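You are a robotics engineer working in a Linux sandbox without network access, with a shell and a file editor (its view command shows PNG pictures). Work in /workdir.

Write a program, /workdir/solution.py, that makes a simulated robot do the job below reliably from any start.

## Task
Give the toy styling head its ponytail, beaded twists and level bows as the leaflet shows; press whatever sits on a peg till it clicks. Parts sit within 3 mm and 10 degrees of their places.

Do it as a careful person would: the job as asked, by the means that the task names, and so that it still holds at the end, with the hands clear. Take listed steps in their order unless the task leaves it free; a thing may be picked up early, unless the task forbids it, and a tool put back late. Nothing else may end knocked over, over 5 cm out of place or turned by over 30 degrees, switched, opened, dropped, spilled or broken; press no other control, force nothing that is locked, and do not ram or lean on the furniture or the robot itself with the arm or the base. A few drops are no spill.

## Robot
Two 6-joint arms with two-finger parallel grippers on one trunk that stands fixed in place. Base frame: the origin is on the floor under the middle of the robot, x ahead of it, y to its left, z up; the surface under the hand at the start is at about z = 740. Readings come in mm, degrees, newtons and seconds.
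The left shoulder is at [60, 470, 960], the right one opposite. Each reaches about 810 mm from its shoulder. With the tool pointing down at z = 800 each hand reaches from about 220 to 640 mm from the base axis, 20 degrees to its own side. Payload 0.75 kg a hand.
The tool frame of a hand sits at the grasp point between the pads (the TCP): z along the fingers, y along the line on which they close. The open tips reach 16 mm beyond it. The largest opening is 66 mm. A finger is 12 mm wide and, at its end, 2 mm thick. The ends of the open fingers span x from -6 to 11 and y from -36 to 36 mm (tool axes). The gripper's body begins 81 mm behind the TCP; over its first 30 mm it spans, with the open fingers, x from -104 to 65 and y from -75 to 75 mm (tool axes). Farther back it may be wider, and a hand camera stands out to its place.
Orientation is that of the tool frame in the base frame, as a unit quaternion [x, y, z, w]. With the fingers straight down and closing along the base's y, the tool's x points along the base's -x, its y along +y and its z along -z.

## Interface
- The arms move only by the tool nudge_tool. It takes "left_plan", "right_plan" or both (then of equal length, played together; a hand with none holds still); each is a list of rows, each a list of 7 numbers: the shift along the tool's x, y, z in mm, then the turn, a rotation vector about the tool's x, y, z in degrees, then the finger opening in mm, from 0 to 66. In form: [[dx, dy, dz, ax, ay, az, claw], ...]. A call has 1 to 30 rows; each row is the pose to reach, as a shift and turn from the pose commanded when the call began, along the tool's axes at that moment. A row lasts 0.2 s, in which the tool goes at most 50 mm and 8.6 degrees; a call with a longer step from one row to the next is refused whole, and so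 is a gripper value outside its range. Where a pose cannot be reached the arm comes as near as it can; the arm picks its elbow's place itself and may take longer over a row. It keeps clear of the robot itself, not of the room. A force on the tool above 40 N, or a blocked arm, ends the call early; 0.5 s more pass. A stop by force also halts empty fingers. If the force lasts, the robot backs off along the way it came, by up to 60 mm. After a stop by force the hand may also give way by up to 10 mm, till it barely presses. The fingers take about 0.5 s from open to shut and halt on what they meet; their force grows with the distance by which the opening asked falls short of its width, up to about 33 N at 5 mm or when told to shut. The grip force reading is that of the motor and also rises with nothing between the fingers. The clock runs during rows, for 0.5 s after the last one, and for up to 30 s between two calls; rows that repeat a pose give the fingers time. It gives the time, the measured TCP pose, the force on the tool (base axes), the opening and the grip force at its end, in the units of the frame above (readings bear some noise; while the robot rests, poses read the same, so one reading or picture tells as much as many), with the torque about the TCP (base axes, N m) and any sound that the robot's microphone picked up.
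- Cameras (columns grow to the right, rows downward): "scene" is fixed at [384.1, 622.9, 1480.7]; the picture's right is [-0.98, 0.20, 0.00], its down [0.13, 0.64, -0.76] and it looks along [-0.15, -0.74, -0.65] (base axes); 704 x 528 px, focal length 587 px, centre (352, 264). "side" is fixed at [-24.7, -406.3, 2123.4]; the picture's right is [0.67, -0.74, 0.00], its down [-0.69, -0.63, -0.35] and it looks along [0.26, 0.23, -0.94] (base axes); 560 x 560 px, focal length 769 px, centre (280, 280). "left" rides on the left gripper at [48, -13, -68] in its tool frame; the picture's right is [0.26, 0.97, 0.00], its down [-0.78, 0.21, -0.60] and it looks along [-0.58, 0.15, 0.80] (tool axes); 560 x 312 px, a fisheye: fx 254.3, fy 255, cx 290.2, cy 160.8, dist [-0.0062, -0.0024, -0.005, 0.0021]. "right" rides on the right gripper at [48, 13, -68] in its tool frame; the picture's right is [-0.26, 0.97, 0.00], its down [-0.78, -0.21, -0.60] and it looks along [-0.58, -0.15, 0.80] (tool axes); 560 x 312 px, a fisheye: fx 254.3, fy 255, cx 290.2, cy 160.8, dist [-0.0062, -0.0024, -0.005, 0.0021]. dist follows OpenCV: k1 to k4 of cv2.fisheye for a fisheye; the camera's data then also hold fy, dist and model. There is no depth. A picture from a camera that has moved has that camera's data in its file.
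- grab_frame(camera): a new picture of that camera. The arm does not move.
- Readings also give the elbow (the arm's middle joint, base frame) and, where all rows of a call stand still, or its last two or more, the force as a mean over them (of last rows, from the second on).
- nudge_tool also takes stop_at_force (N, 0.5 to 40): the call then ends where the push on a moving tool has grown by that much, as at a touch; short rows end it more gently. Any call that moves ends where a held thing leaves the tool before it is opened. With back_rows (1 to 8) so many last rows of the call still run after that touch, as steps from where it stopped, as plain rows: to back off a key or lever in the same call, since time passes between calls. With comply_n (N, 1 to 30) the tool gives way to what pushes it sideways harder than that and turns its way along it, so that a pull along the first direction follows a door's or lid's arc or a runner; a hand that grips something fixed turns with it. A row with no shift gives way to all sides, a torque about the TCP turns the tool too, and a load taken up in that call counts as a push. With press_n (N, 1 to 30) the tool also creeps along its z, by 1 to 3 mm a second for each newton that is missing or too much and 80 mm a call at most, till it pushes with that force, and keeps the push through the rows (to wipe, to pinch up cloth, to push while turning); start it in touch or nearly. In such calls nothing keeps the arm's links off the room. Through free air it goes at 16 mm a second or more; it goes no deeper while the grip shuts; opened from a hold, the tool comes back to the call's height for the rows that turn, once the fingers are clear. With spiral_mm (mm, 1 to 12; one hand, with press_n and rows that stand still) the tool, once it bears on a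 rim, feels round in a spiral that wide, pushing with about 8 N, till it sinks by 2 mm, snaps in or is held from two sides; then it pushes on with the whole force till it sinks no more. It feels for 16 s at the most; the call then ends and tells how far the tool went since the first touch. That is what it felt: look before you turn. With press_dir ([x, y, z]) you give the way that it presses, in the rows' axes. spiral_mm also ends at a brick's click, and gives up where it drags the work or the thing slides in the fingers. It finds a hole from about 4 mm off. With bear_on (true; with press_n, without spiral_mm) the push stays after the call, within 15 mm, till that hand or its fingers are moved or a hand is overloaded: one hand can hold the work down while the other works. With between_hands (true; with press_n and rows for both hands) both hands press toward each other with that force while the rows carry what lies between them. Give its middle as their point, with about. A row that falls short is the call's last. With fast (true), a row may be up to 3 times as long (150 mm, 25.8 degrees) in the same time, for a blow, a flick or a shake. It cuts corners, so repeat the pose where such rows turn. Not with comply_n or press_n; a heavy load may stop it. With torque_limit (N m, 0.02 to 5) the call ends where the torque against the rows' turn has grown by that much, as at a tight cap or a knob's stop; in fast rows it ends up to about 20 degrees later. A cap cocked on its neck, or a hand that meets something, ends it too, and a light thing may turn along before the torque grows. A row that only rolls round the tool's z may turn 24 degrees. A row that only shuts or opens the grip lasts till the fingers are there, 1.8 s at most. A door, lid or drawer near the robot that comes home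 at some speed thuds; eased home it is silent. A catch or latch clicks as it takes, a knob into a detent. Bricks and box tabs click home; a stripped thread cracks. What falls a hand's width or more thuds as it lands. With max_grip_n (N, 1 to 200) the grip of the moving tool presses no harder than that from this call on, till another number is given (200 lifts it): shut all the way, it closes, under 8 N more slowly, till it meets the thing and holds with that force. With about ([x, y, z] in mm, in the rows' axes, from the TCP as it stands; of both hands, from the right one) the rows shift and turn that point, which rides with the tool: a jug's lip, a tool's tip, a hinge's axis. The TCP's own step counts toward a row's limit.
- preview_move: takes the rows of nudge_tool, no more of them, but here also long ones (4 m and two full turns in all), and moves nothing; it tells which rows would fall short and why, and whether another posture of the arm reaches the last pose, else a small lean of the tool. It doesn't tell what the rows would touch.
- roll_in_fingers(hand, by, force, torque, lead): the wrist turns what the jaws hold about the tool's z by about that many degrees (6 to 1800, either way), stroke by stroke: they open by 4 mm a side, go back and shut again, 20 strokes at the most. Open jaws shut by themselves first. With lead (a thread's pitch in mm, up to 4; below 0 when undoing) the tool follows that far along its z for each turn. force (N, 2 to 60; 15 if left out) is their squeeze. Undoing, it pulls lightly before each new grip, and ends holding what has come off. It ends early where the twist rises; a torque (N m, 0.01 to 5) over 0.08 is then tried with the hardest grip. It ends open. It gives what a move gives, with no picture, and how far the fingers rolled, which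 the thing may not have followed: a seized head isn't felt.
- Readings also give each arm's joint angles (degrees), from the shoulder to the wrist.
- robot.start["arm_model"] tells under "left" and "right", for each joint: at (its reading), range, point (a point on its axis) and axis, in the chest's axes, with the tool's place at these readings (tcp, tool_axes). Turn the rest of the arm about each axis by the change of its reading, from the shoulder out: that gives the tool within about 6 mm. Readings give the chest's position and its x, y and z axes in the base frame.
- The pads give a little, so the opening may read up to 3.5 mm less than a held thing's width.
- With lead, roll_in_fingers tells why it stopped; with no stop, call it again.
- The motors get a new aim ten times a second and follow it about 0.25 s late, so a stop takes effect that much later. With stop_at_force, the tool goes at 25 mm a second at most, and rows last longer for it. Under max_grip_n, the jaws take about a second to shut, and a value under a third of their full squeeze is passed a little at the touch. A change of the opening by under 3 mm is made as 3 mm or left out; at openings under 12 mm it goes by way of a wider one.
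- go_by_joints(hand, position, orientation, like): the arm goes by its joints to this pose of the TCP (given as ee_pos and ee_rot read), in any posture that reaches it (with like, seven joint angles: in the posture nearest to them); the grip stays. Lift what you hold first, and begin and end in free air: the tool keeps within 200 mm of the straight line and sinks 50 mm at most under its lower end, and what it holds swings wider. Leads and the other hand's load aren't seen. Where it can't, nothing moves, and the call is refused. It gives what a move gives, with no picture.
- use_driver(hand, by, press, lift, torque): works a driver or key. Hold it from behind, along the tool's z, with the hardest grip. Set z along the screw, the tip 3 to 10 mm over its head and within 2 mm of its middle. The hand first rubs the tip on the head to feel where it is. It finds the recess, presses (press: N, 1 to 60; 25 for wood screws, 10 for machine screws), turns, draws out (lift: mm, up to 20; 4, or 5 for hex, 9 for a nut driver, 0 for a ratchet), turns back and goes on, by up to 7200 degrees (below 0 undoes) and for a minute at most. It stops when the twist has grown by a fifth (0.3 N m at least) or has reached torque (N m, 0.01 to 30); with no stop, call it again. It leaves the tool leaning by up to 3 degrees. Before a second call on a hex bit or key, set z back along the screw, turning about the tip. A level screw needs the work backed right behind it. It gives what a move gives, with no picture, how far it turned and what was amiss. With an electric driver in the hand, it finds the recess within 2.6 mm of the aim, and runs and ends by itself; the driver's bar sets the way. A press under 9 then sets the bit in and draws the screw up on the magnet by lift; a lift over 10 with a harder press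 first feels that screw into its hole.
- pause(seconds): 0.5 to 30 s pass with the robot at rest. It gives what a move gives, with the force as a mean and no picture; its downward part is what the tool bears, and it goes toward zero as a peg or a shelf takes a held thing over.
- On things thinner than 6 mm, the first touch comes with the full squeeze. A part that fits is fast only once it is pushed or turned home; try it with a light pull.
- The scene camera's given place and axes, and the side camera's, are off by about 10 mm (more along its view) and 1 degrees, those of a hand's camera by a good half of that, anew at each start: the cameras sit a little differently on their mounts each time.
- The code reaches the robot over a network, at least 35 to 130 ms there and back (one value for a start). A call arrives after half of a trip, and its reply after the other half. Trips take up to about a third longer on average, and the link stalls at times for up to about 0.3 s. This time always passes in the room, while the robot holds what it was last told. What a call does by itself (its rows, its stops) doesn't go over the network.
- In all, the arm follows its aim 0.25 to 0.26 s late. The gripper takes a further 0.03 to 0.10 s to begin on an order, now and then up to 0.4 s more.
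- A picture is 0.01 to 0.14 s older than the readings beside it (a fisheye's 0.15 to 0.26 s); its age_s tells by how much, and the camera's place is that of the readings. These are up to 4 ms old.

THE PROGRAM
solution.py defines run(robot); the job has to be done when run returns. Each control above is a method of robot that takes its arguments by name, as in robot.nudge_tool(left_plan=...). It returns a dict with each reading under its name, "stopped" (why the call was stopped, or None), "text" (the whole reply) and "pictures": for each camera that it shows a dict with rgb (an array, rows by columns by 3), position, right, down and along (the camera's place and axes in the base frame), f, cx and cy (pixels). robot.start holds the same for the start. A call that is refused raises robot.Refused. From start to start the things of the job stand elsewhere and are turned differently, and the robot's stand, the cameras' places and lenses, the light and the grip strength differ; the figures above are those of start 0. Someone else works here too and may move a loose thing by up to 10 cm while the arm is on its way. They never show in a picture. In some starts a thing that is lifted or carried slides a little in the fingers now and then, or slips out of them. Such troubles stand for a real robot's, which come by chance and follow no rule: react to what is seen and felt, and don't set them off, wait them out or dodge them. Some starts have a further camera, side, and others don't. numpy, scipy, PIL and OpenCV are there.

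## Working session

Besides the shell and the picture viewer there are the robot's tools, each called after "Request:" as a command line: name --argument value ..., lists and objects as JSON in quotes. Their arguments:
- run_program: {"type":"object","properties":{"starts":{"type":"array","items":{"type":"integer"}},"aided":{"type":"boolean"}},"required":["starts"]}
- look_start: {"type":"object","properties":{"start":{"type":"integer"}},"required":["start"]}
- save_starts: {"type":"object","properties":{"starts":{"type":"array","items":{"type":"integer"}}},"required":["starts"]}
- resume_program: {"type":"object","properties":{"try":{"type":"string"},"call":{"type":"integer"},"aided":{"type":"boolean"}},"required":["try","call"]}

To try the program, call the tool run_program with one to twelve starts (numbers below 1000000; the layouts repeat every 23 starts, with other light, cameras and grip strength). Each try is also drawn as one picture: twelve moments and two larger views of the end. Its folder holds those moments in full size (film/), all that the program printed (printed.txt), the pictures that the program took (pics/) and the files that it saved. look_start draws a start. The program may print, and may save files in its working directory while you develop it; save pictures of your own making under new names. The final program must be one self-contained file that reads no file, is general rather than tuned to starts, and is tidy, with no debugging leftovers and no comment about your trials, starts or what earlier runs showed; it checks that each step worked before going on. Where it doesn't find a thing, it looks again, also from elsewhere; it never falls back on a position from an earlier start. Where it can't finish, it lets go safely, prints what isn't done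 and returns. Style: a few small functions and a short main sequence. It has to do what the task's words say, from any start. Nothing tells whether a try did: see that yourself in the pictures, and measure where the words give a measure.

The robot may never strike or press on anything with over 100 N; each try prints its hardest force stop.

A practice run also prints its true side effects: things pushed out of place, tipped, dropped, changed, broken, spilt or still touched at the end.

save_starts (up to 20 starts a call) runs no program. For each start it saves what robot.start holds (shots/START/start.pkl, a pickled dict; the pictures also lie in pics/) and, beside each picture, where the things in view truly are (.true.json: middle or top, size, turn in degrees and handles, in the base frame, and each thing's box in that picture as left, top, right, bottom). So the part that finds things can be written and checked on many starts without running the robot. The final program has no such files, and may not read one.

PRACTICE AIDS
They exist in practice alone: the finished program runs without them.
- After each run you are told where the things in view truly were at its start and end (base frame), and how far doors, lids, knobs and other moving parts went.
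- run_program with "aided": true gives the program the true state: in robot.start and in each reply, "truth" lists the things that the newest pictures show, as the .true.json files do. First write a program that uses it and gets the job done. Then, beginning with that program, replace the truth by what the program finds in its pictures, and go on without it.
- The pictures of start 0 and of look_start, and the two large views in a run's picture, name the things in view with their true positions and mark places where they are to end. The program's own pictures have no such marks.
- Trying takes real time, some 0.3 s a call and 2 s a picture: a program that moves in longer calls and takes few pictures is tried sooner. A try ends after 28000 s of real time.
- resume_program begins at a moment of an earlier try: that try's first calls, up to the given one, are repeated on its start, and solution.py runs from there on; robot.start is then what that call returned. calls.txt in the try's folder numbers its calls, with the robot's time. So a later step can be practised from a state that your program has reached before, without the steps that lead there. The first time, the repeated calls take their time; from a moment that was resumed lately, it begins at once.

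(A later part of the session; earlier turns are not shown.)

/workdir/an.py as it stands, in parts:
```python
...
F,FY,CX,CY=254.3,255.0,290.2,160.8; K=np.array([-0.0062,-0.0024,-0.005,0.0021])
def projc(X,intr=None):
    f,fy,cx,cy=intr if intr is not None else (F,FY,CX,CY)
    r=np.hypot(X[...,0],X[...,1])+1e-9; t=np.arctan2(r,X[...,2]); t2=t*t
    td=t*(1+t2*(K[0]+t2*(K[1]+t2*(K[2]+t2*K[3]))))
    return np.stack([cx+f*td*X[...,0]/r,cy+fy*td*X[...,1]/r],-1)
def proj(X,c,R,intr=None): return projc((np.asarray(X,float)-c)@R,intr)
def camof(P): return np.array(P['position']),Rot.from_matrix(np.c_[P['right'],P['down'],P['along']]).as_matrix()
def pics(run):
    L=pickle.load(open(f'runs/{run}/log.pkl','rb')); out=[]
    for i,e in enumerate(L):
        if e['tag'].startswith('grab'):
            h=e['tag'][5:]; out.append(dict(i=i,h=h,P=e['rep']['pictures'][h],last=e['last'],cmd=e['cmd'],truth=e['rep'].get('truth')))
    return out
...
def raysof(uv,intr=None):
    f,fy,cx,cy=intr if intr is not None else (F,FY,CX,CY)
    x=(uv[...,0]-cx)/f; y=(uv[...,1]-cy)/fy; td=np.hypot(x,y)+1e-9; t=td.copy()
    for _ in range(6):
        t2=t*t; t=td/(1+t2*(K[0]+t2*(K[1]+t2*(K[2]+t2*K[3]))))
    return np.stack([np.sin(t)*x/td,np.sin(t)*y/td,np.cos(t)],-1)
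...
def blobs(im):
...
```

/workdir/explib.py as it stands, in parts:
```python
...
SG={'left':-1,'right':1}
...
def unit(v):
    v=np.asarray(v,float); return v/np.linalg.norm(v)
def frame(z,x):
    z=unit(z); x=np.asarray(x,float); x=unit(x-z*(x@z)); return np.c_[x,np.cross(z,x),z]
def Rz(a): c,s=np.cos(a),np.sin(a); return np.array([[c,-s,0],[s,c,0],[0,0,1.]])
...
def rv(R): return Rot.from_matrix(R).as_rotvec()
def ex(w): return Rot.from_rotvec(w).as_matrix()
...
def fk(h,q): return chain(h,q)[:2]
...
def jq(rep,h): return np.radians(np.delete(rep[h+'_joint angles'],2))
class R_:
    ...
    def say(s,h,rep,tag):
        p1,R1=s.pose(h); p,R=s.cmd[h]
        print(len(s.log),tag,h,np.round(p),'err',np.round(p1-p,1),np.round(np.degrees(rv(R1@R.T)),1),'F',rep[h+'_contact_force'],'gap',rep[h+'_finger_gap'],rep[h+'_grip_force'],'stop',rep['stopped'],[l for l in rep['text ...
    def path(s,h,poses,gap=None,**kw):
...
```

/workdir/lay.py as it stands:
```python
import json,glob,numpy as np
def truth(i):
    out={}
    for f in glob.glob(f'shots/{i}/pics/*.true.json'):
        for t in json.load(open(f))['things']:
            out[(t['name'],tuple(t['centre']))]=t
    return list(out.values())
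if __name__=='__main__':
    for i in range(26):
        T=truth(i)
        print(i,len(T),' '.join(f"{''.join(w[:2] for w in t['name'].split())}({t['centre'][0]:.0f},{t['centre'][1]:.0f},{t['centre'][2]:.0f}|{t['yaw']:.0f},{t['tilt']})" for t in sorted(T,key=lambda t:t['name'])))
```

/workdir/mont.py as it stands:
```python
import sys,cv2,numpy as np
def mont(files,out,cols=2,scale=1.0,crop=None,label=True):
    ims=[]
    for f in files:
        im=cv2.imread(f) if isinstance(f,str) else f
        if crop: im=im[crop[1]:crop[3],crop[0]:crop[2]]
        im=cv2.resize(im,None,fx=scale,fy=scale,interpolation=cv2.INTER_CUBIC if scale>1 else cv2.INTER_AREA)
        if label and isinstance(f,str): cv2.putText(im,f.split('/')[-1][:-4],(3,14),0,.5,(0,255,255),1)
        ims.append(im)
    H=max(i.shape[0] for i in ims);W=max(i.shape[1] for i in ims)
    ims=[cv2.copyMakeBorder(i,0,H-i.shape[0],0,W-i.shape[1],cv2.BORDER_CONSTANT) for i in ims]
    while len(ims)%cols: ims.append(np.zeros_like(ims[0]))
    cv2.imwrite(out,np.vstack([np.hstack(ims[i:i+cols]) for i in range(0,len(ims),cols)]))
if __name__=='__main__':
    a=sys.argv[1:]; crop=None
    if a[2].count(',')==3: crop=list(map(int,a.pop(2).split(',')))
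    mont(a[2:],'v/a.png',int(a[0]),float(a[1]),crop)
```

View /workdir/v/a.png

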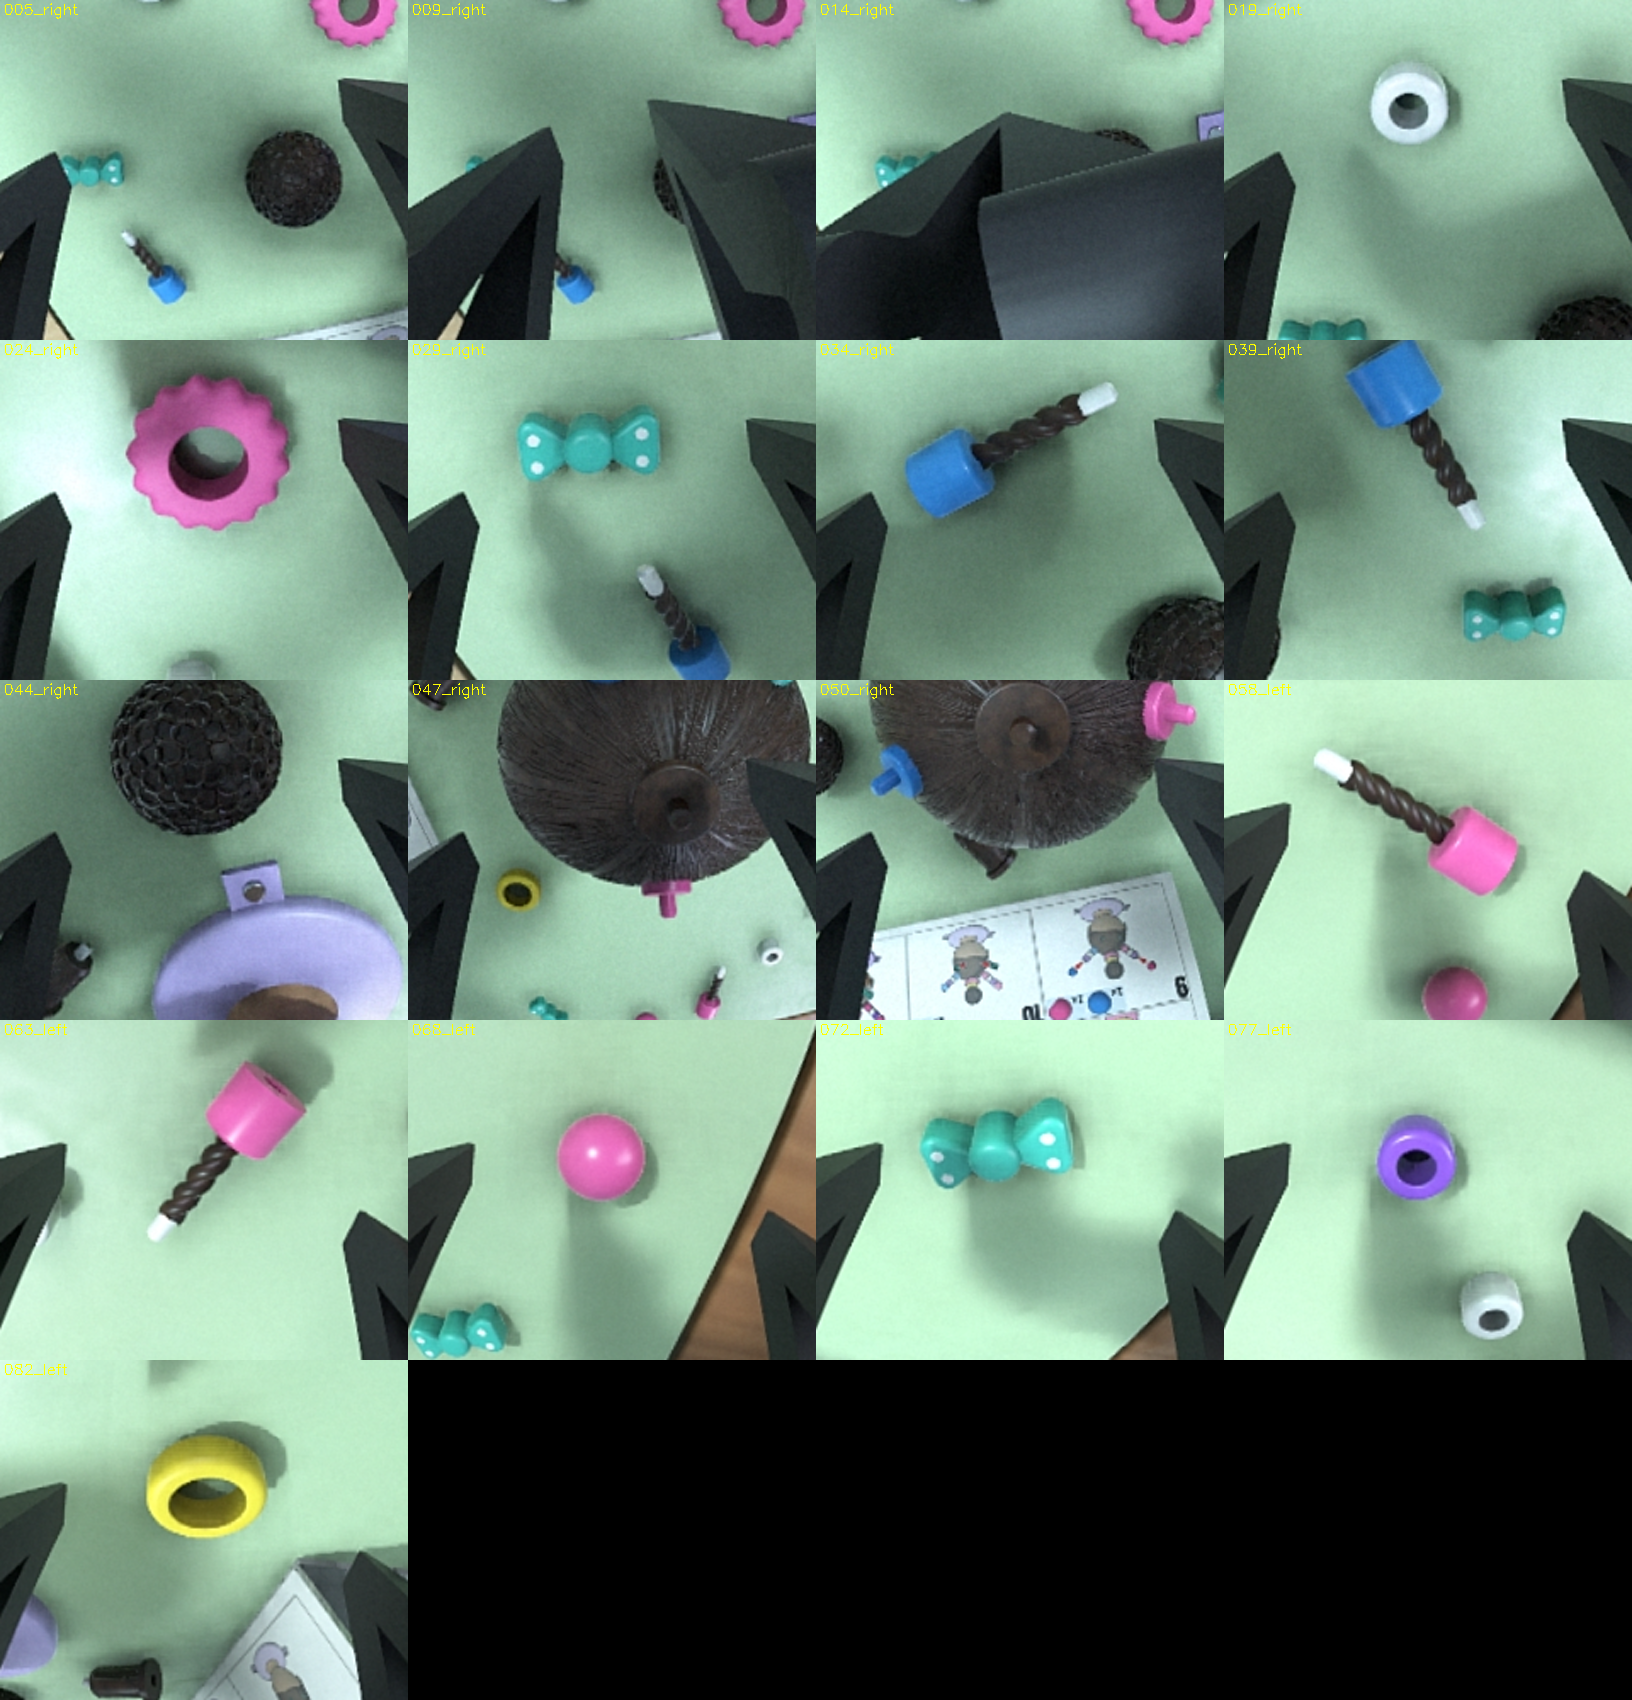

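View /workdir/v/b.png

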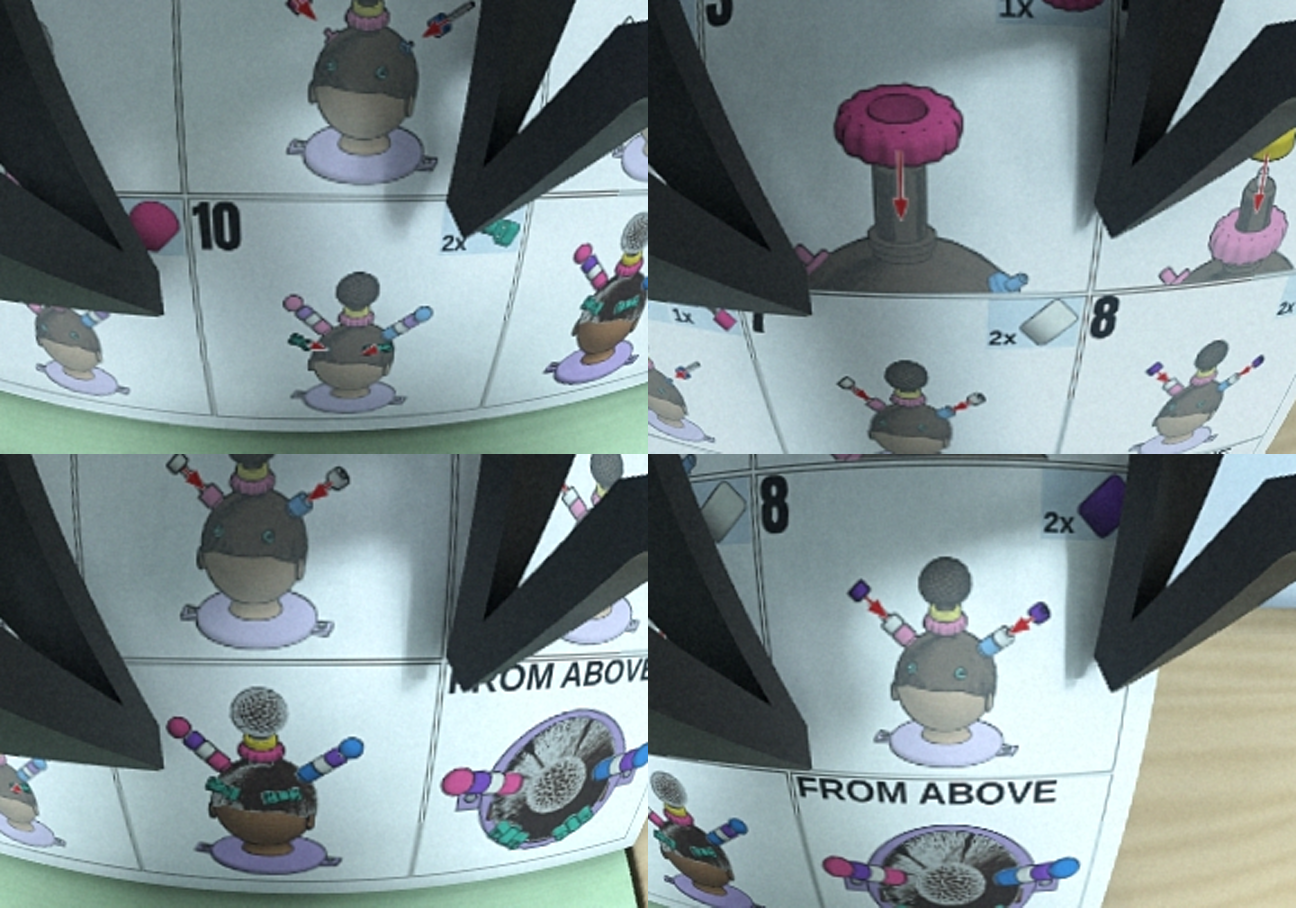

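```bash
cd /workdir
cat > t4.py <<'E'
from an import *
V=pickle.load(open('v5.pkl','rb'))
good=[v for v in V if len(v['M'])>=4 and v['i'] not in(79,158,118)]
def tri(X,col,gate):
    for g in gate:
        A=np.zeros((3,3));b=np.zeros(3);n=0
        for v in good:
            u=proj(X,v['c'],v['R']); c=[x for x in v['B'] if x[0]==col and np.linalg.norm(x[1]-u)<g and x[2]>100]
            if c:
                d=v['R']@raysof(min(c,key=lambda x:np.linalg.norm(x[1]-u))[1]); M=np.eye(3)-np.outer(d,d); A+=M;b+=M@v['c'];n+=1
        X=np.linalg.solve(A,b)
    print(col,n,X.round(1)); return X
tri(np.array([400,-60,880.]),'pink',(50,20,8))
tri(np.array([400,-150,880.]),'blue',(50,20,8))
tri(np.array([355,-75,870.]),'green',(35,20,8))
tri(np.array([355,-135,870.]),'green',(35,20,8))
E
python3 t4.py; python3 mont.py 3 3 170,0,380,210 runs/005_start0/pics/{081,038,043}_right.png $(ls runs/005_start0/pics/*_left.png | sed -n '2p;3p;12p')
```

```text
pink 14 [384.6 -59.5 884.3]
blue 16 [ 385.3 -143.   883.9]
green 12 [334.7 -72.2 876.2]
green 17 [ 335.1 -130.   875.3]
```

View /workdir/v/a.png

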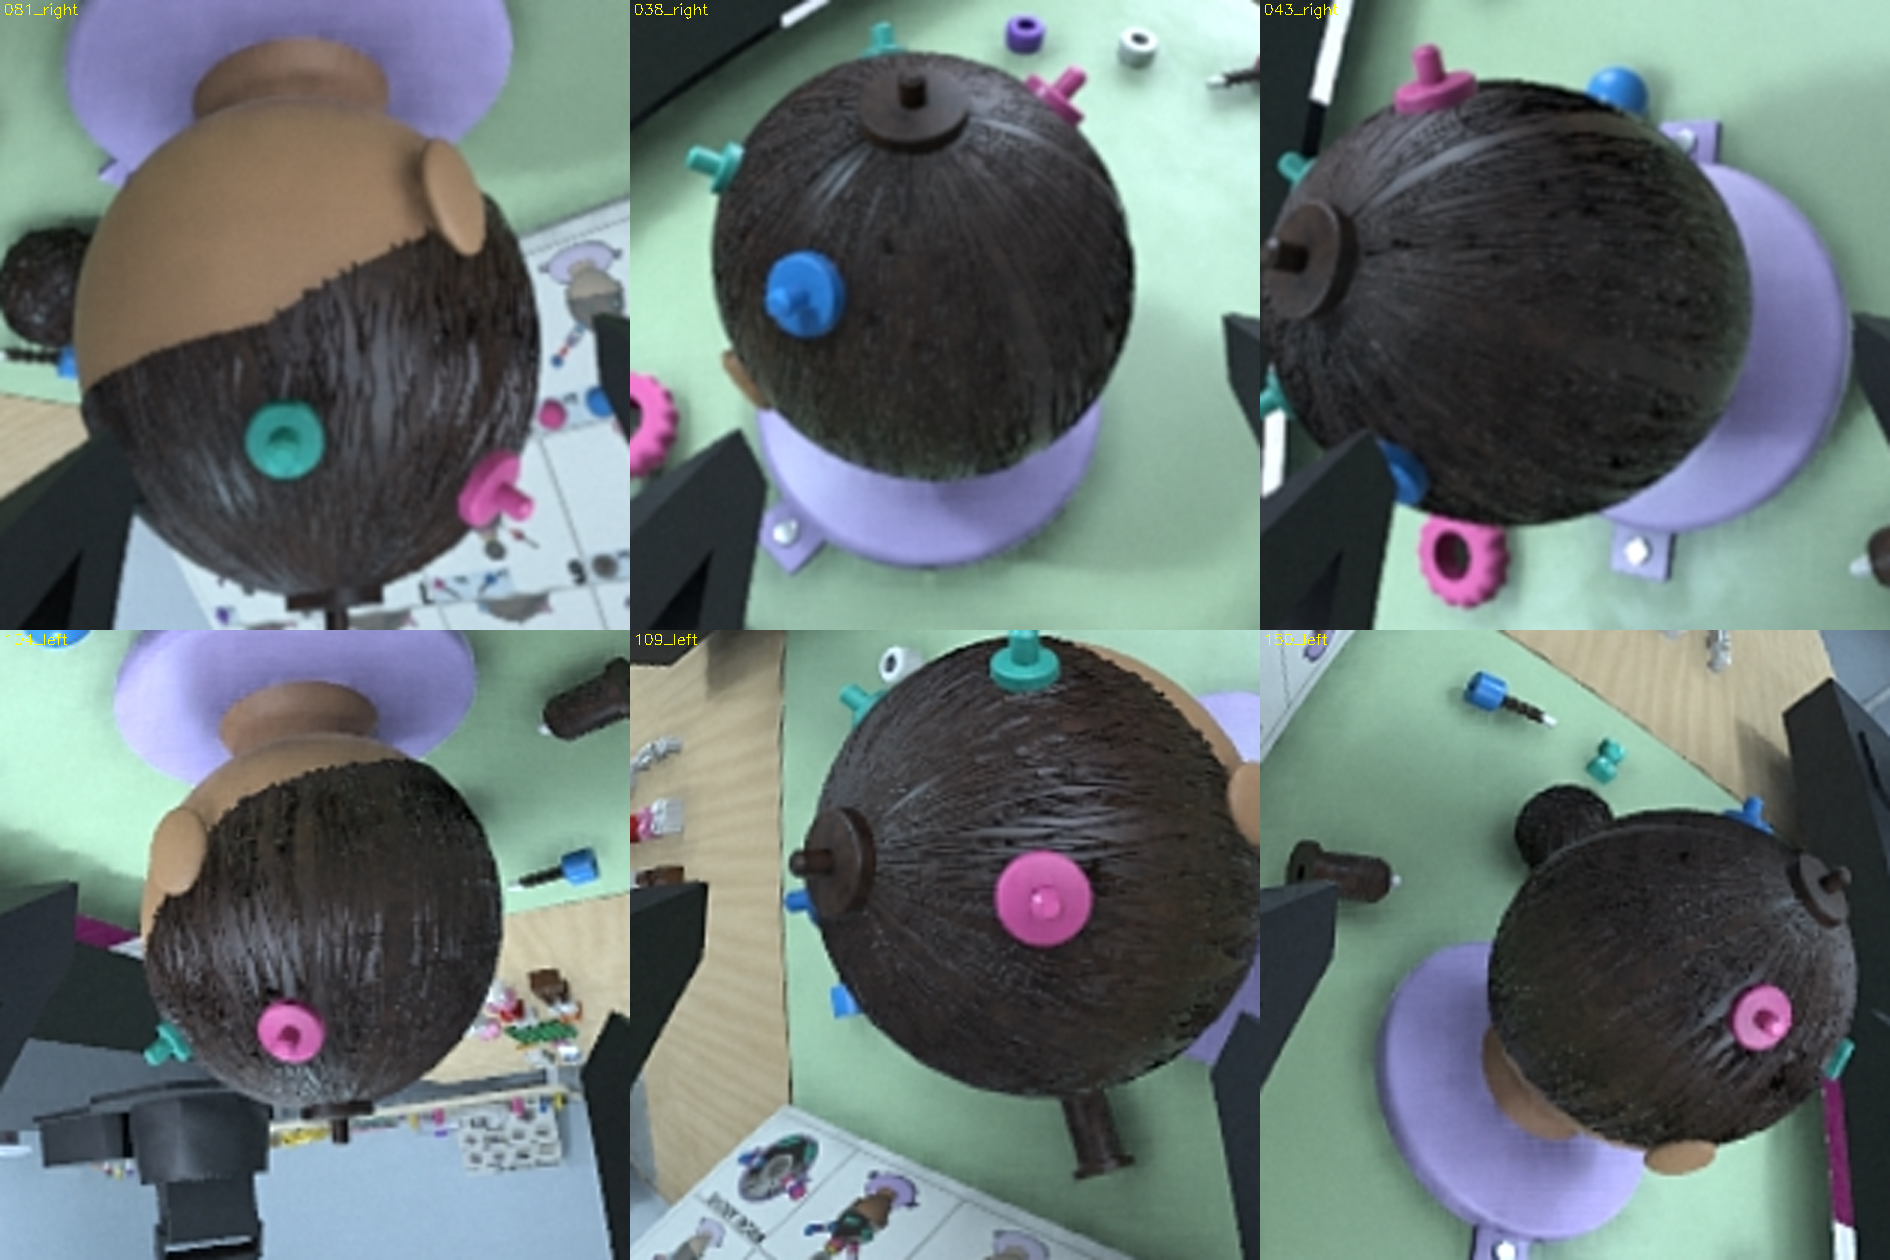

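```bash
cd /workdir; cat > vis.py <<'E'
from an import *
def lathe(rings,n=40):
    a=np.arange(n)*2*np.pi/n
    return np.concatenate([np.c_[r*np.cos(a),r*np.sin(a),np.full(n,z)] for z,r in rings])
def drum(r,z0,z1,e=.5,n=40):
    a=np.linspace(0,np.pi/2,4)
    return lathe([(z0+e-e*np.sin(t),r-e+e*np.cos(t)) for t in a]+[(z1-e+e*np.sin(t),r-e+e*np.cos(t)) for t in a],n)
def ball(r,z,low=-np.pi/2,n=40):
    return lathe([(z+r*np.sin(t),r*np.cos(t)) for t in np.linspace(low,np.pi/2,n//2+1)],n)
def ramp(x,a,b): return np.clip((x-a)/(b-a),0,1)
HUES={'blue':(150,14,.36),'green':(125,13,.38),'pink':(229,20,.24),'purple':(184,14,.36),'yellow':(42,12,.38),'lilac':(180,20,.13)}
def colour_maps(rgb):
    f=cv2.GaussianBlur(rgb.astype(np.float32),(0,0),.7)
    hsv=cv2.cvtColor(f,cv2.COLOR_RGB2HSV); H,S,V=hsv[...,0]*256/360,hsv[...,1],hsv[...,2]
    M={c:ramp(np.abs((H-h+128)%256-128),w+3,w-3)*ramp(S,s-.05,s+.05)*ramp(V*S,14,26) for c,(h,w,s) in HUES.items()}
    g=(f[...,1]-(f[...,0]+f[...,2])/2)/(f[...,1]+10)
    M['mat']=ramp(g,.07,.11)*ramp(V,45,70)*(1-M['green'])
    top=np.percentile(V,80)
    M['dark']=ramp(V,.62*top,.5*top)*(1-M['mat'])*ramp(V*S,45,30)
    M['white']=ramp(g,.11,.07)*ramp(V,.45*top,.6*top)*ramp(S,.27,.2)
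    return M
def outline(X,step=3.):
    """X: points of a convex piece in camera axes -> i,j,w of samples on its outline, and the hull polygon"""
    z=unit(X.mean(0)); B=frame(z,[1,.01,.02]); Y=X@B
    if Y[:,2].min()<5: return None
    uv=(Y[:,:2]/Y[:,2:]*F).astype(np.float32); h=cv2.convexHull(uv,returnPoints=False)[:,0]
    if len(h)<3: return None
    k=np.roll(h,-1); L=np.linalg.norm(uv[k]-uv[h],axis=1); c=np.r_[0,np.cumsum(L)]
    n=int(np.clip(c[-1]/step,12,120)); t=(np.arange(n)+.5)*c[-1]/n; e=np.searchsorted(c,t)-1
    return h[e],k[e],((t-c[e])/L[e])[:,None]
def sample(img,uv):
    return cv2.remap(img,uv[...,0].astype(np.float32),uv[...,1].astype(np.float32),cv2.INTER_LINEAR,borderMode=cv2.BORDER_REPLICATE)
OPP=np.array([[.25,.25,.25],[.7,-.7,0],[-.4,-.4,.8]],np.float32)
def find_edges(ycc,m,u,n,reach):
    t=np.arange(-reach-4,reach+4.01,.5); tan=n[:,::-1]*[1,-1]
    G=u[:,None]+n[:,None]*t[:,None]
    pm=sum(sample(m,G+tan[:,None]*k) for k in(-1,0,1))/3; pc=sum(sample(ycc,G+tan[:,None]*k) for k in(-1,0,1))/3
    c=np.c_[np.zeros(len(u)),np.cumsum(pm,1)]; k=np.arange(8,len(t)-8)
    S=(c[:,k-1]-c[:,k-6])/5-(c[:,k+7]-c[:,k+2])/5
    best=np.argmax(S-.25*np.abs(t[k])/max(reach,3),1); r=np.arange(len(u)); ok=S[r,best]>.55; b=k[best]
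    for _ in range(2):
        W=pc[r[:,None],b[:,None]+np.arange(-6,7)]
        a,o=W[:,:3].mean(1),W[:,-3:].mean(1); d=a-o; dd=(d*d).sum(1)+1e-6
        al=np.clip(((W[:,2:-2]-o[:,None])*d[:,None]).sum(2)/dd[:,None],-.1,1.1)
        off=t[b]+(al.sum(1)-4.5)*.5
        b=np.clip(np.round((off-t[0])*2).astype(int),6,len(t)-7)
    return off,ok&(dd>18**2)&(np.abs(off)<=reach+.5)
def measure(pic,pieces,reach,blocked=None):
    """pieces: list of (colour, points in camera axes). -> list of (piece, i, j, w, edge pixel, normal)"""
    if 'maps' not in pic: pic['maps']=colour_maps(pic['rgb']); pic['ycc']=pic['rgb'].astype(np.float32)@OPP.T
    H,W=pic['rgb'].shape[:2]; lab=np.full((H,W),-1,np.int16); outs={}; depth={}
    for k,(col,X) in enumerate(pieces):
        if X[:,2].mean()<10: continue
        o=outline(X)
        if o is None: continue
        P=X[o[0]]*(1-o[2])+X[o[1]]*o[2]; outs[k]=o,projc(P); depth[k]=np.linalg.norm(P,axis=1).mean()
    for k in sorted(outs,key=lambda k:-depth[k]): cv2.fillPoly(lab,[np.round(outs[k][1]*16).astype(np.int32)],k,shift=4)
    if blocked is not None: lab[blocked]=-2
    rank=np.array([depth.get(k,1e9) for k in range(len(pieces))]+[0,1e9]); cols=np.array([p[0] or '' for p in pieces]+['',''])
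    res=[]
    for k,(o,u) in outs.items():
        col=pieces[k][0]
        if not col: continue
        d=np.roll(u,-1,0)-np.roll(u,1,0); n=np.c_[d[:,1],-d[:,0]]/(np.linalg.norm(d,axis=1)[:,None]+1e-9)
        if ((u-u.mean(0))*n).sum()<0: n=-n
        ok=(u[:,0]>5)&(u[:,0]<W-6)&(u[:,1]>4)&(u[:,1]<H-5)&(np.hypot(u[:,0]-CX,u[:,1]-CY)<262)
        at=lambda s:lab[tuple(np.clip(np.round(u+n*s).astype(int),0,[W-1,H-1]).T[::-1])]
        for s in (-2.5,-1.5): ok&=(at(s)==k)|((cols[at(s)]==col)&(rank[at(s)]>rank[k]))
        for s in (1.5,3.5): ok&=(at(s)!=k)&(rank[at(s)]>rank[k])&(cols[at(s)]!=col)
        if ok.sum()<3: continue
        off,good=find_edges(pic['ycc'],pic['maps'][col],u[ok],n[ok],reach); idx=np.nonzero(ok)[0][good]
        if len(idx)>=3: res.append((k,o[0][idx],o[1][idx],o[2][idx],u[idx]+n[idx]*off[good][:,None],n[idx]))
    return res,outs
def draw(pic,res,outs,sc=2):
    im=cv2.resize(pic['rgb'][...,::-1],None,fx=sc,fy=sc,interpolation=cv2.INTER_CUBIC)
    T=lambda u:np.round(((u+.5)*sc-.5)*16).astype(np.int32)
    for o,u in outs.values(): cv2.polylines(im,[T(u)],True,(0,255,255),1,cv2.LINE_AA,4)
    for r in res:
        for u in T(r[4]): cv2.circle(im,tuple(int(x) for x in u),20,(0,0,255),-1,cv2.LINE_AA,4)
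    return im
E
cat > shape.py <<'E'
from vis import *
SH=dict(hr=54,hz=54,hx=54,hcz=103,s_az=79,s_el=45,s_z=0,s_x=0,s_d=58,s_r=10,s_t=4,g_az=145,g_el=33,g_z=0,g_x=0,g_d=58,g_r=7.5,g_t=4,pr=2.8,pl=9,c_d=57,c_r=13,base_r=60,base_h=12,base_e=4,
 be_r=10,be_h=15,be_e=2.5,bo_r=12,bo_z=9.5,ri_r=16,ri_h=12,ri_e=3.5,sc_r=21,sc_h=14,sc_e=5,pu_r=26,pu_z=21,
 tw_r=10,tw_h=19,tw_e=1,tw_b=3.8,tw_l=50,tw_p=2.8,tw_t=60,st_f=12.5,st_fh=4,st_r=9,st_l=38,st_t=48,st_p=2.8,st_e=2,bw_r=6.5,bw_h=15,bw_l=19,bw_w=8.5,bw_wh=13,bw_e=2.5,bw_n=3)
def axis(az,el): az,el=np.radians([az,el]); return np.array([np.cos(az)*np.cos(el),np.sin(az)*np.cos(el),np.sin(el)])
def model(name,p):
    if name=='head':
        out=[('dark',ball(1,0,n=64)*[p['hx'],p['hr'],p['hz']]+[0,0,p['hcz']]),('lilac',drum(p['base_r'],-p['base_e'],p['base_h'],p['base_e'],64)[96:]),(None,drum(22,10,60)),(None,ball(14,0,n=12)+[0,50,p['hcz']-8]),(None,ball(14,0,n=12)+[0,-50,p['hcz']-8]),(None,drum(14,0,5,n=8)+[0,68,0]),(None,drum(14,0,5,n=8)+[0,-68,0])]
        for col,k,sg in(('pink','s',1),('blue','s',-1),('green','g',1),('green','g',-1)):
            R=frame(axis(sg*p[k+'_az'],p[k+'_el']),[0,0,1]); o=np.array([p[k+'_x'],0,p['hcz']+p[k+'_z']]); d=p[k+'_d']
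            out+=[(col,drum(p[k+'_r'],d-p[k+'_t'],d)@R.T+o),(col,drum(p['pr'],d,d+p['pl'],.8)@R.T+o)]
        d=p['c_d']+p['hcz']
        return out+[('dark',drum(p['c_r'],d-4,d)),('dark',drum(p['pr'],d,d+p['pl'],.8))]
    col=name.split()[0]
    if 'bead' in name: return [(col,drum(p['be_r'],0,p['be_h'],p['be_e']))]
    if 'bobble' in name: return [(col,ball(p['bo_r'],p['bo_z'],-np.arcsin(p['bo_z']/p['bo_r'])))]
    if 'puff' in name: return [('dark',ball(p['pu_r'],p['pu_z'],-np.arcsin(p['pu_z']/p['pu_r'])))]
    if 'ring' in name: return [(col,drum(p['ri_r'],0,p['ri_h'],p['ri_e']))]
    if 'scrunchie' in name: return [(col,drum(p['sc_r'],0,p['sc_h'],p['sc_e']))]
    if 'twist' in name: return [(col,drum(p['tw_r'],0,p['tw_h'],p['tw_e'])),('dark',drum(p['tw_b'],p['tw_h'],p['tw_l'])),('white',drum(p['tw_p'],p['tw_l'],p['tw_t'],.8))]
    if 'stem' in name: return [('dark',drum(p['st_f'],0,p['st_fh'])),('dark',drum(p['st_r'],0,p['st_l'],p['st_e'])),('white',drum(p['st_p'],p['st_l'],p['st_t'],.8))]
    if 'bow' in name:
        e=p['bw_e']; c=drum(e,0,p['bw_wh'],1,16)
        wing=np.concatenate([c+[x,y*s,0] for x,y in((p['bw_l']-e,p['bw_w']-e),(5,p['bw_n']-e)) for s in(1,-1)])
        return [(col,drum(p['bw_r'],0,p['bw_h'],1.5)),(col,wing),(col,wing*[-1,1,1])]
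def true_pose(t):
    c=np.array(t['centre'],float)
    if t['tilt']<45: return np.array([c[0],c[1],740.]),Rz(np.radians(t['yaw']))
    return None
E
cat > t5.py <<'E'
from shape import *
for t in truth(0):
    if t['tilt']>45: print(t)
V=pics('006_start23')
E
python3 t5.py; python3 - <<'E'
from shape import *
V=pickle.load(open('v5.pkl','rb'))
from mont import mont
ims=[]
for v in [V[3],V[14]]:
    objs=[('head',np.array([377,-101,740.]),np.eye(3))]+[(t['name'],*true_pose(t)) for t in truth(0) if t['tilt']<45]
    pcs=[(c,(X@R.T+p-v['c'])@v['R']) for n,p,R in objs for c,X in model(n,SH)]
    t=time.time();res,outs=measure(v['P'],pcs,4);print(time.time()-t)
    ims.append(draw(v['P'],res,outs))
mont(ims,'v/a.png',1)
E
```

```text
{'name': 'ponytail stem', 'centre': [479.0, -156.0, 751.0], 'size': [27.0, 26.0, 48.0], 'yaw': -60.0, 'tilt': 95, 'foot_top_z': [736.0, 766.0]}
{'name': 'pink banded hair twist', 'centre': [365.0, 158.0, 750.0], 'size': [21.0, 21.0, 60.0], 'yaw': -110.0, 'tilt': 90, 'foot_top_z': [740.0, 761.0], 'box': [272, 90, 307, 116]}
{'name': 'blue banded hair twist', 'centre': [430.0, -347.0, 750.0], 'size': [21.0, 21.0, 60.0], 'yaw': -166.0, 'tilt': 90, 'foot_top_z': [740.0, 761.0], 'box': [45, 78, 65, 112]}
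0.0828542709350586
0.0408174991607666
```

View /workdir/v/a.png

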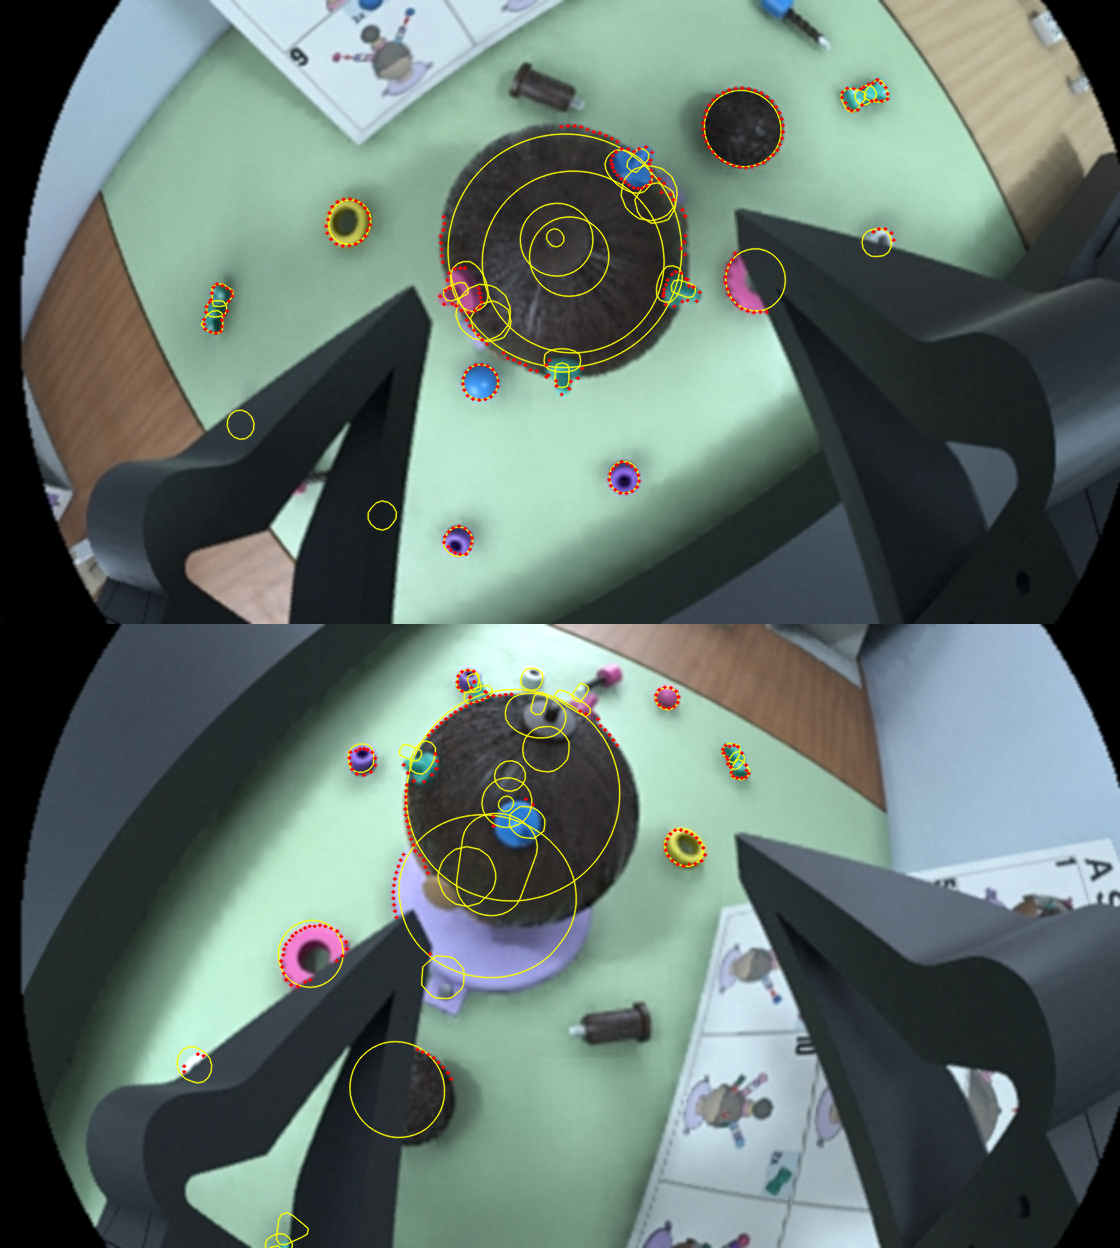

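```bash
cd /workdir; cat > batch.py <<'E'
from shape import *
import scipy.sparse as sp, scipy.sparse.linalg as spl
def tpose(t):
    r=true_pose(t)
    if r: return r
    a=axis(t['yaw'],90-t['tilt']); return np.array(t['centre'])-a*t['size'][2]/2,frame(a,[0,0,1])
def fingermask(V,h):
    S=np.array([v['P']['rgb'].max(2) for v in V if v['h']==h]); m=np.percentile(S,75,axis=0)<105
    return cv2.dilate(ndi.binary_opening(m,iterations=2).astype(np.uint8),np.ones((9,9)))>0
def solve(V,objs,p,free,reaches,log=True,osig=.4):
    keys=list(free); p0=dict(p); o0=[(o[1].copy(),o[2].copy()) for o in objs]
    for reach in reaches:
        M=[model(o[0],p) for o in objs]; dM=[]
        for k in keys:
            q=dict(p); q[k]+=.01; dM.append([[ (b[1]-a[1])/.01 for a,b in zip(m,model(o[0],q))] for o,m in zip(objs,M)])
        idx=[(a,b) for a,m in enumerate(M) for b in range(len(m))]
        N=len(keys)+6*len(objs)+6*len(V); H=np.zeros((N,N)); g=np.zeros(N); allr=[]
        for vi,v in enumerate(V):
            pcs=[(M[a][b][0],(M[a][b][1]@objs[a][2].T+objs[a][1]-v['c'])@v['R']) for a,b in idx]
            res,outs=measure(v['P'],pcs,reach,v['mask']); v['res']=res,outs; rr=[]
            for k,i,j,w,e,n in res:
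                a,b=idx[k]; Xc=pcs[k][1][i]*(1-w)+pcs[k][1][j]*w; u=projc(Xc); r=((e-u)*n).sum(1)
                G=np.stack([((projc(Xc+d*.01)-u)*n).sum(1)/.01 for d in np.eye(3)],1)@v['R'].T
                Xw=Xc@v['R'].T+v['c']; J=np.zeros((len(r),N))
                for ki in range(len(keys)):
                    D=dM[ki][a][b]
                    if D.any(): J[:,ki]=(((D[i]*(1-w)+D[j]*w)@objs[a][2].T)*G).sum(1)
                o=len(keys)+6*a; J[:,o:o+3]=G; J[:,o+3:o+6]=np.cross(Xw-objs[a][1],G)
                o=len(keys)+6*len(objs)+6*vi; J[:,o:o+3]=-G; J[:,o+3:o+6]=-np.cross(Xw-v['c'],G)
                s=max(.5,reach/4); W=1/(1+(r/s)**2)/s**2*min(1,25/len(r)); nz=np.nonzero(J.any(0))[0]; Jn=J[:,nz]
                H[np.ix_(nz,nz)]+=Jn.T@(Jn*W[:,None]); g[nz]+=Jn.T@(W*r); rr.append(r)
            v['rms']=1.48*np.median(np.abs(np.concatenate(rr))) if rr else 9; v['n']=sum(map(len,rr)); allr+=rr
        sig=[3]*len(keys); d=[p0[k]-p[k] for k in keys]
        for o,(a,b) in zip(objs,o0):
            lying='twist' in o[0] or 'stem' in o[0]
            sig+=[20,20,.01,1e-5,1e-5,.2] if o[0]=='head' else [2,2,1,.02,.02,.02] if lying else [osig,osig,.01,1e-5,1e-5,.02]; d+=[*(a-o[1]),*rv(b@o[2].T)]
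        for v in V: sig+=[15]*3+[.05]*3; d+=[0]*6
        w=1/np.array(sig)**2; C=np.linalg.inv(H+np.diag(w)); x=C@(g+w*np.array(d))
        for k,dx in zip(keys,x): p[k]+=dx
        for a,o in enumerate(objs): dx=x[len(keys)+6*a:][:6]; o[1]=o[1]+dx[:3]; o[2]=ex(dx[3:])@o[2]
        for a,v in enumerate(V):
            k=len(keys)+6*len(objs)+6*a; dx=x[k:k+6]; v['c']=v['c']+dx[:3]; v['R']=ex(dx[3:])@v['R']; v['C']=C[k:k+6,k:k+6]
        if log: print(reach,sum(map(len,allr)),1.48*np.median(np.abs(np.concatenate(allr))))
    return dict(zip(keys,np.sqrt(np.diag(C))))
def armcam(v,x):
    h=v['h']; q=jq(v['last'],h); p,R=fk(h,q); c,Rc=camof(v['P']); p2,R2=fk(h,q+x[:6])
    return p2+R2@(R.T@(c-p)+x[6:9]),R2@ex(x[9:12])@R.T@Rc
def rough(V,T,extra):
    L=[(t['name'].split()[0],np.array(t['centre']),t['size']) for t in T if t['name'].split()[0] in HUE and 'twist' not in t['name']]+extra
    for v in V: v['B']=blobs(v['P']['rgb'])
    for h in SG:
        x=np.zeros(12); W=[v for v in V if v['h']==h]
        for gate in(30,15,8):
            M=[]
            for v in W:
                c,R=armcam(v,x); m=[]
                for col,X,sz in L:
                    u=proj(X,c,R); cand=[b for b in v['B'] if b[0]==col and np.linalg.norm(b[1]-u)<gate and .4<b[2]/(.78*sz[0]*sz[1]*(254/np.linalg.norm(X-c))**2)<1.6]
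                    if cand: m.append((X,min(cand,key=lambda b:np.linalg.norm(b[1]-u))[1]))
                if m: M.append((v,np.array([a for a,b in m]),np.array([b for a,b in m])))
            r=least_squares(lambda x:np.r_[np.concatenate([(proj(X,*armcam(v,x))-U).ravel() for v,X,U in M]),x/([.02]*6+[4]*3+[.01]*3)],x,loss='soft_l1'); x=r.x
        print(h,len(r.fun),np.median(np.abs(r.fun)),np.degrees(x[:6]).round(1),x[6:9].round(1),np.degrees(x[9:]).round(1))
        for v in W: v['c'],v['R']=armcam(v,x)
E
cat > t6.py <<'E'
from batch import *
ALL=[]
pegs=[('pink',np.array([384.6,-59.5,884.3]),[19,19]),('blue',np.array([385.3,-143,884]),[19,19]),('green',np.array([334.7,-72.2,876]),[15,15]),('green',np.array([335,-130,876]),[15,15])]
for run in('005_start0','006_start23'):
    V=[v for v in pics(run) if v['h']!='scene' and v['last'][v['h']+'_finger_gap']>60]
    if '006' in run: V=V[:-4]
    rough(V,truth(0),pegs)
    for h in SG:
        m=fingermask(V,h)
        for v in V:
            if v['h']==h: v['mask']=m; v['run']=run
    ALL+=V
objs=[['head',np.array([379,-101,740.]),np.eye(3)]]+[[t['name'],*tpose(t)] for t in truth(0)]
p=dict(SH); p.update(hr=57,hx=57,hz=57,hcz=101,s_d=60,g_d=60,c_d=60)
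V=[v for v in ALL if '005' in v['run']]
solve(V,objs,p,['hr','hx','hz','hcz','s_d','g_d','s_az','s_el','g_az','g_el','base_r','pu_r'],[8,8,6,6,5,4,4])
sd=solve(V,objs,p,list(p),[4,3,3,3,2,2,2,2])
print({k:(round(p[k],2),round(sd[k],2)) for k in p}.__repr__().replace('np.float64',''))
print(objs[0]); print([(v['i'],v['n'],round(float(v['rms']),2)) for v in V])
pickle.dump((ALL,objs,p),open('b5.pkl','wb'))
from mont import mont
mont([draw(v['P'],*v['res'])[:460,200:900] for v in (V[3],V[14],V[16],V[21])],'v/a.png',2)
E
time python3 t6.py
```

```text
left 228 0.4850013289339614 [-0.9 -0.5 -0.3  1.7  1.7 -0.8] [-3.8  2.4  3.5] [-0.4 -0.2  0.1]
right 316 0.6136019130255903 [ 0.1 -0.1  0.2  0.8 -1.  -0.6] [ 5.3  2.4 -5. ] [ 0.   0.1 -0.1]
left 46 0.6630468315886171 [-0.7 -0.1 -0.3  1.6  1.2 -1.5] [ 1.9 -1.9  0.6] [ 0.4 -0.1  0.3]
right 54 0.3873731562368141 [ 0.3 -0.4  0.1  0.4 -0.6 -0.1] [-8.1 -1.6 -6. ] [-0.4  0.  -0. ]
8 9857 2.044942521428486
8 10207 0.8864253994827154
6 10196 0.702670993602399
6 10178 0.6240043208653625
5 10152 0.5957928512607236
4 10085 0.5732968233152409
4 10094 0.5597359035776842
4 10078 0.5560271738365206
3 9888 0.33636260975475063
3 9878 0.3135209559432333
3 9859 0.3118663977592425
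2 9699 0.30216311445151245
2 9676 0.290446944138438
2 9703 0.2879298209230514
2 9712 0.28753408899528615
{'hr': ((55.93), (0.06)), 'hz': ((59.94), (0.14)), 'hx': ((60.55), (0.07)), 'hcz': ((98.59), (0.17)), 's_az': ((80.66), (0.3)), 's_el': ((40.25), (0.3)), 's_z': ((5.88), (0.41)), 's_x': ((1.01), (0.24)), 's_d': ((56.61), (0.25)), 's_r': ((8.89), (0.04)), 's_t': ((4.0), (0.07)), 'g_az': ((142.1), (0.33)), 'g_el': ((33.26), (0.38)), 'g_z': ((3.39), (0.52)), 'g_x': ((-5.84), (0.46)), 'g_d': ((56.39), (0.5)), 'g_r': ((6.83), (0.03)), 'g_t': ((3.64), (0.07)), 'pr': ((2.89), (0.02)), 'pl': ((8.13), (0.05)), 'c_d': ((63.06), (0.14)), 'c_r': ((11.85), (0.12)), 'base_r': ((67.54), (0.05)), 'base_h': ((10.97), (0.34)), 'base_e': ((3.8), (0.35)), 'be_r': ((9.87), (0.06)), 'be_h': ((11.86), (0.34)), 'be_e': ((0.43), (0.33)), 'bo_r': ((12.06), (0.03)), 'bo_z': ((7.53), (0.16)), 'ri_r': ((16.62), (0.06)), 'ri_h': ((11.07), (0.35)), 'ri_e': ((3.41), (0.35)), 'sc_r': ((22.32), (0.08)), 'sc_h': ((11.65), (0.34)), 'sc_e': ((3.31), (0.39)), 'pu_r': ((27.06), (0.03)), 'pu_z': ((18.1), (0.16)), 'tw_r': ((10.09), (0.09)), 'tw_h': ((18.73), (0.26)), 'tw_e': ((3.04), (0.37)), 'tw_b': ((3.99), (0.05)), 'tw_l': ((50.73), (0.22)), 'tw_p': ((2.37), (0.07)), 'tw_t': ((59.49), (0.23)), 'st_f': ((12.5), (3.0)), 'st_fh': ((4.0), (3.0)), 'st_r': ((9.87), (0.21)), 'st_l': ((38.58), (1.67)), 'st_t': ((48.0), (3.0)), 'st_p': ((2.8), (3.0)), 'st_e': ((4.52), (0.63)), 'bw_r': ((6.71), (0.24)), 'bw_h': ((13.35), (0.35)), 'bw_l': ((19.19), (0.16)), 'bw_w': ((8.78), (0.11)), 'bw_wh': ((9.01), (0.24)), 'bw_e': ((3.93), (0.38)), 'bw_n': ((5.72), (0.32))}
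['head', array([ 378.19846809, -100.51137339,  740.00403433]), array([[ 9.99999985e-01,  1.72513293e-04,  1.53987169e-07],
       [-1.72513293e-04,  9.99999985e-01, -2.27259844e-07],
       [-1.54026372e-07,  2.27233276e-07,  1.00000000e+00]])]
[(3, 336, 0.27), (7, 302, 0.35), (11, 251, 0.33), (15, 289, 0.25), (19, 314, 0.28), (23, 319, 0.32), (27, 388, 0.26), (31, 290, 0.38), (35, 280, 0.24), (39, 321, 0.27), (43, 268, 0.25), (47, 301, 0.26), (51, 234, 0.34), (55, 220, 0.34), (59, 243, 0.31), (63, 173, 0.52), (67, 254, 0.33), (71, 270, 0.3), (75, 253, 0.35), (79, 160, 0.44), (86, 94, 0.33), (90, 151, 0.15), (94, 273, 0.28), (98, 198, 0.21), (102, 208, 0.2), (106, 219, 0.27), (110, 263, 0.23), (114, 280, 0.29), (118, 213, 0.38), (122, 182, 0.31), (126, 169, 0.2), (130, 182, 0.27), (134, 290, 0.35), (138, 246, 0.32), (142, 254, 0.23), (146, 177, 0.25), (150, 215, 0.23), (154, 431, 0.29), (158, 201, 0.26)]
real	0m29.907s
user	0m29.226s
sys	0m1.339s
```

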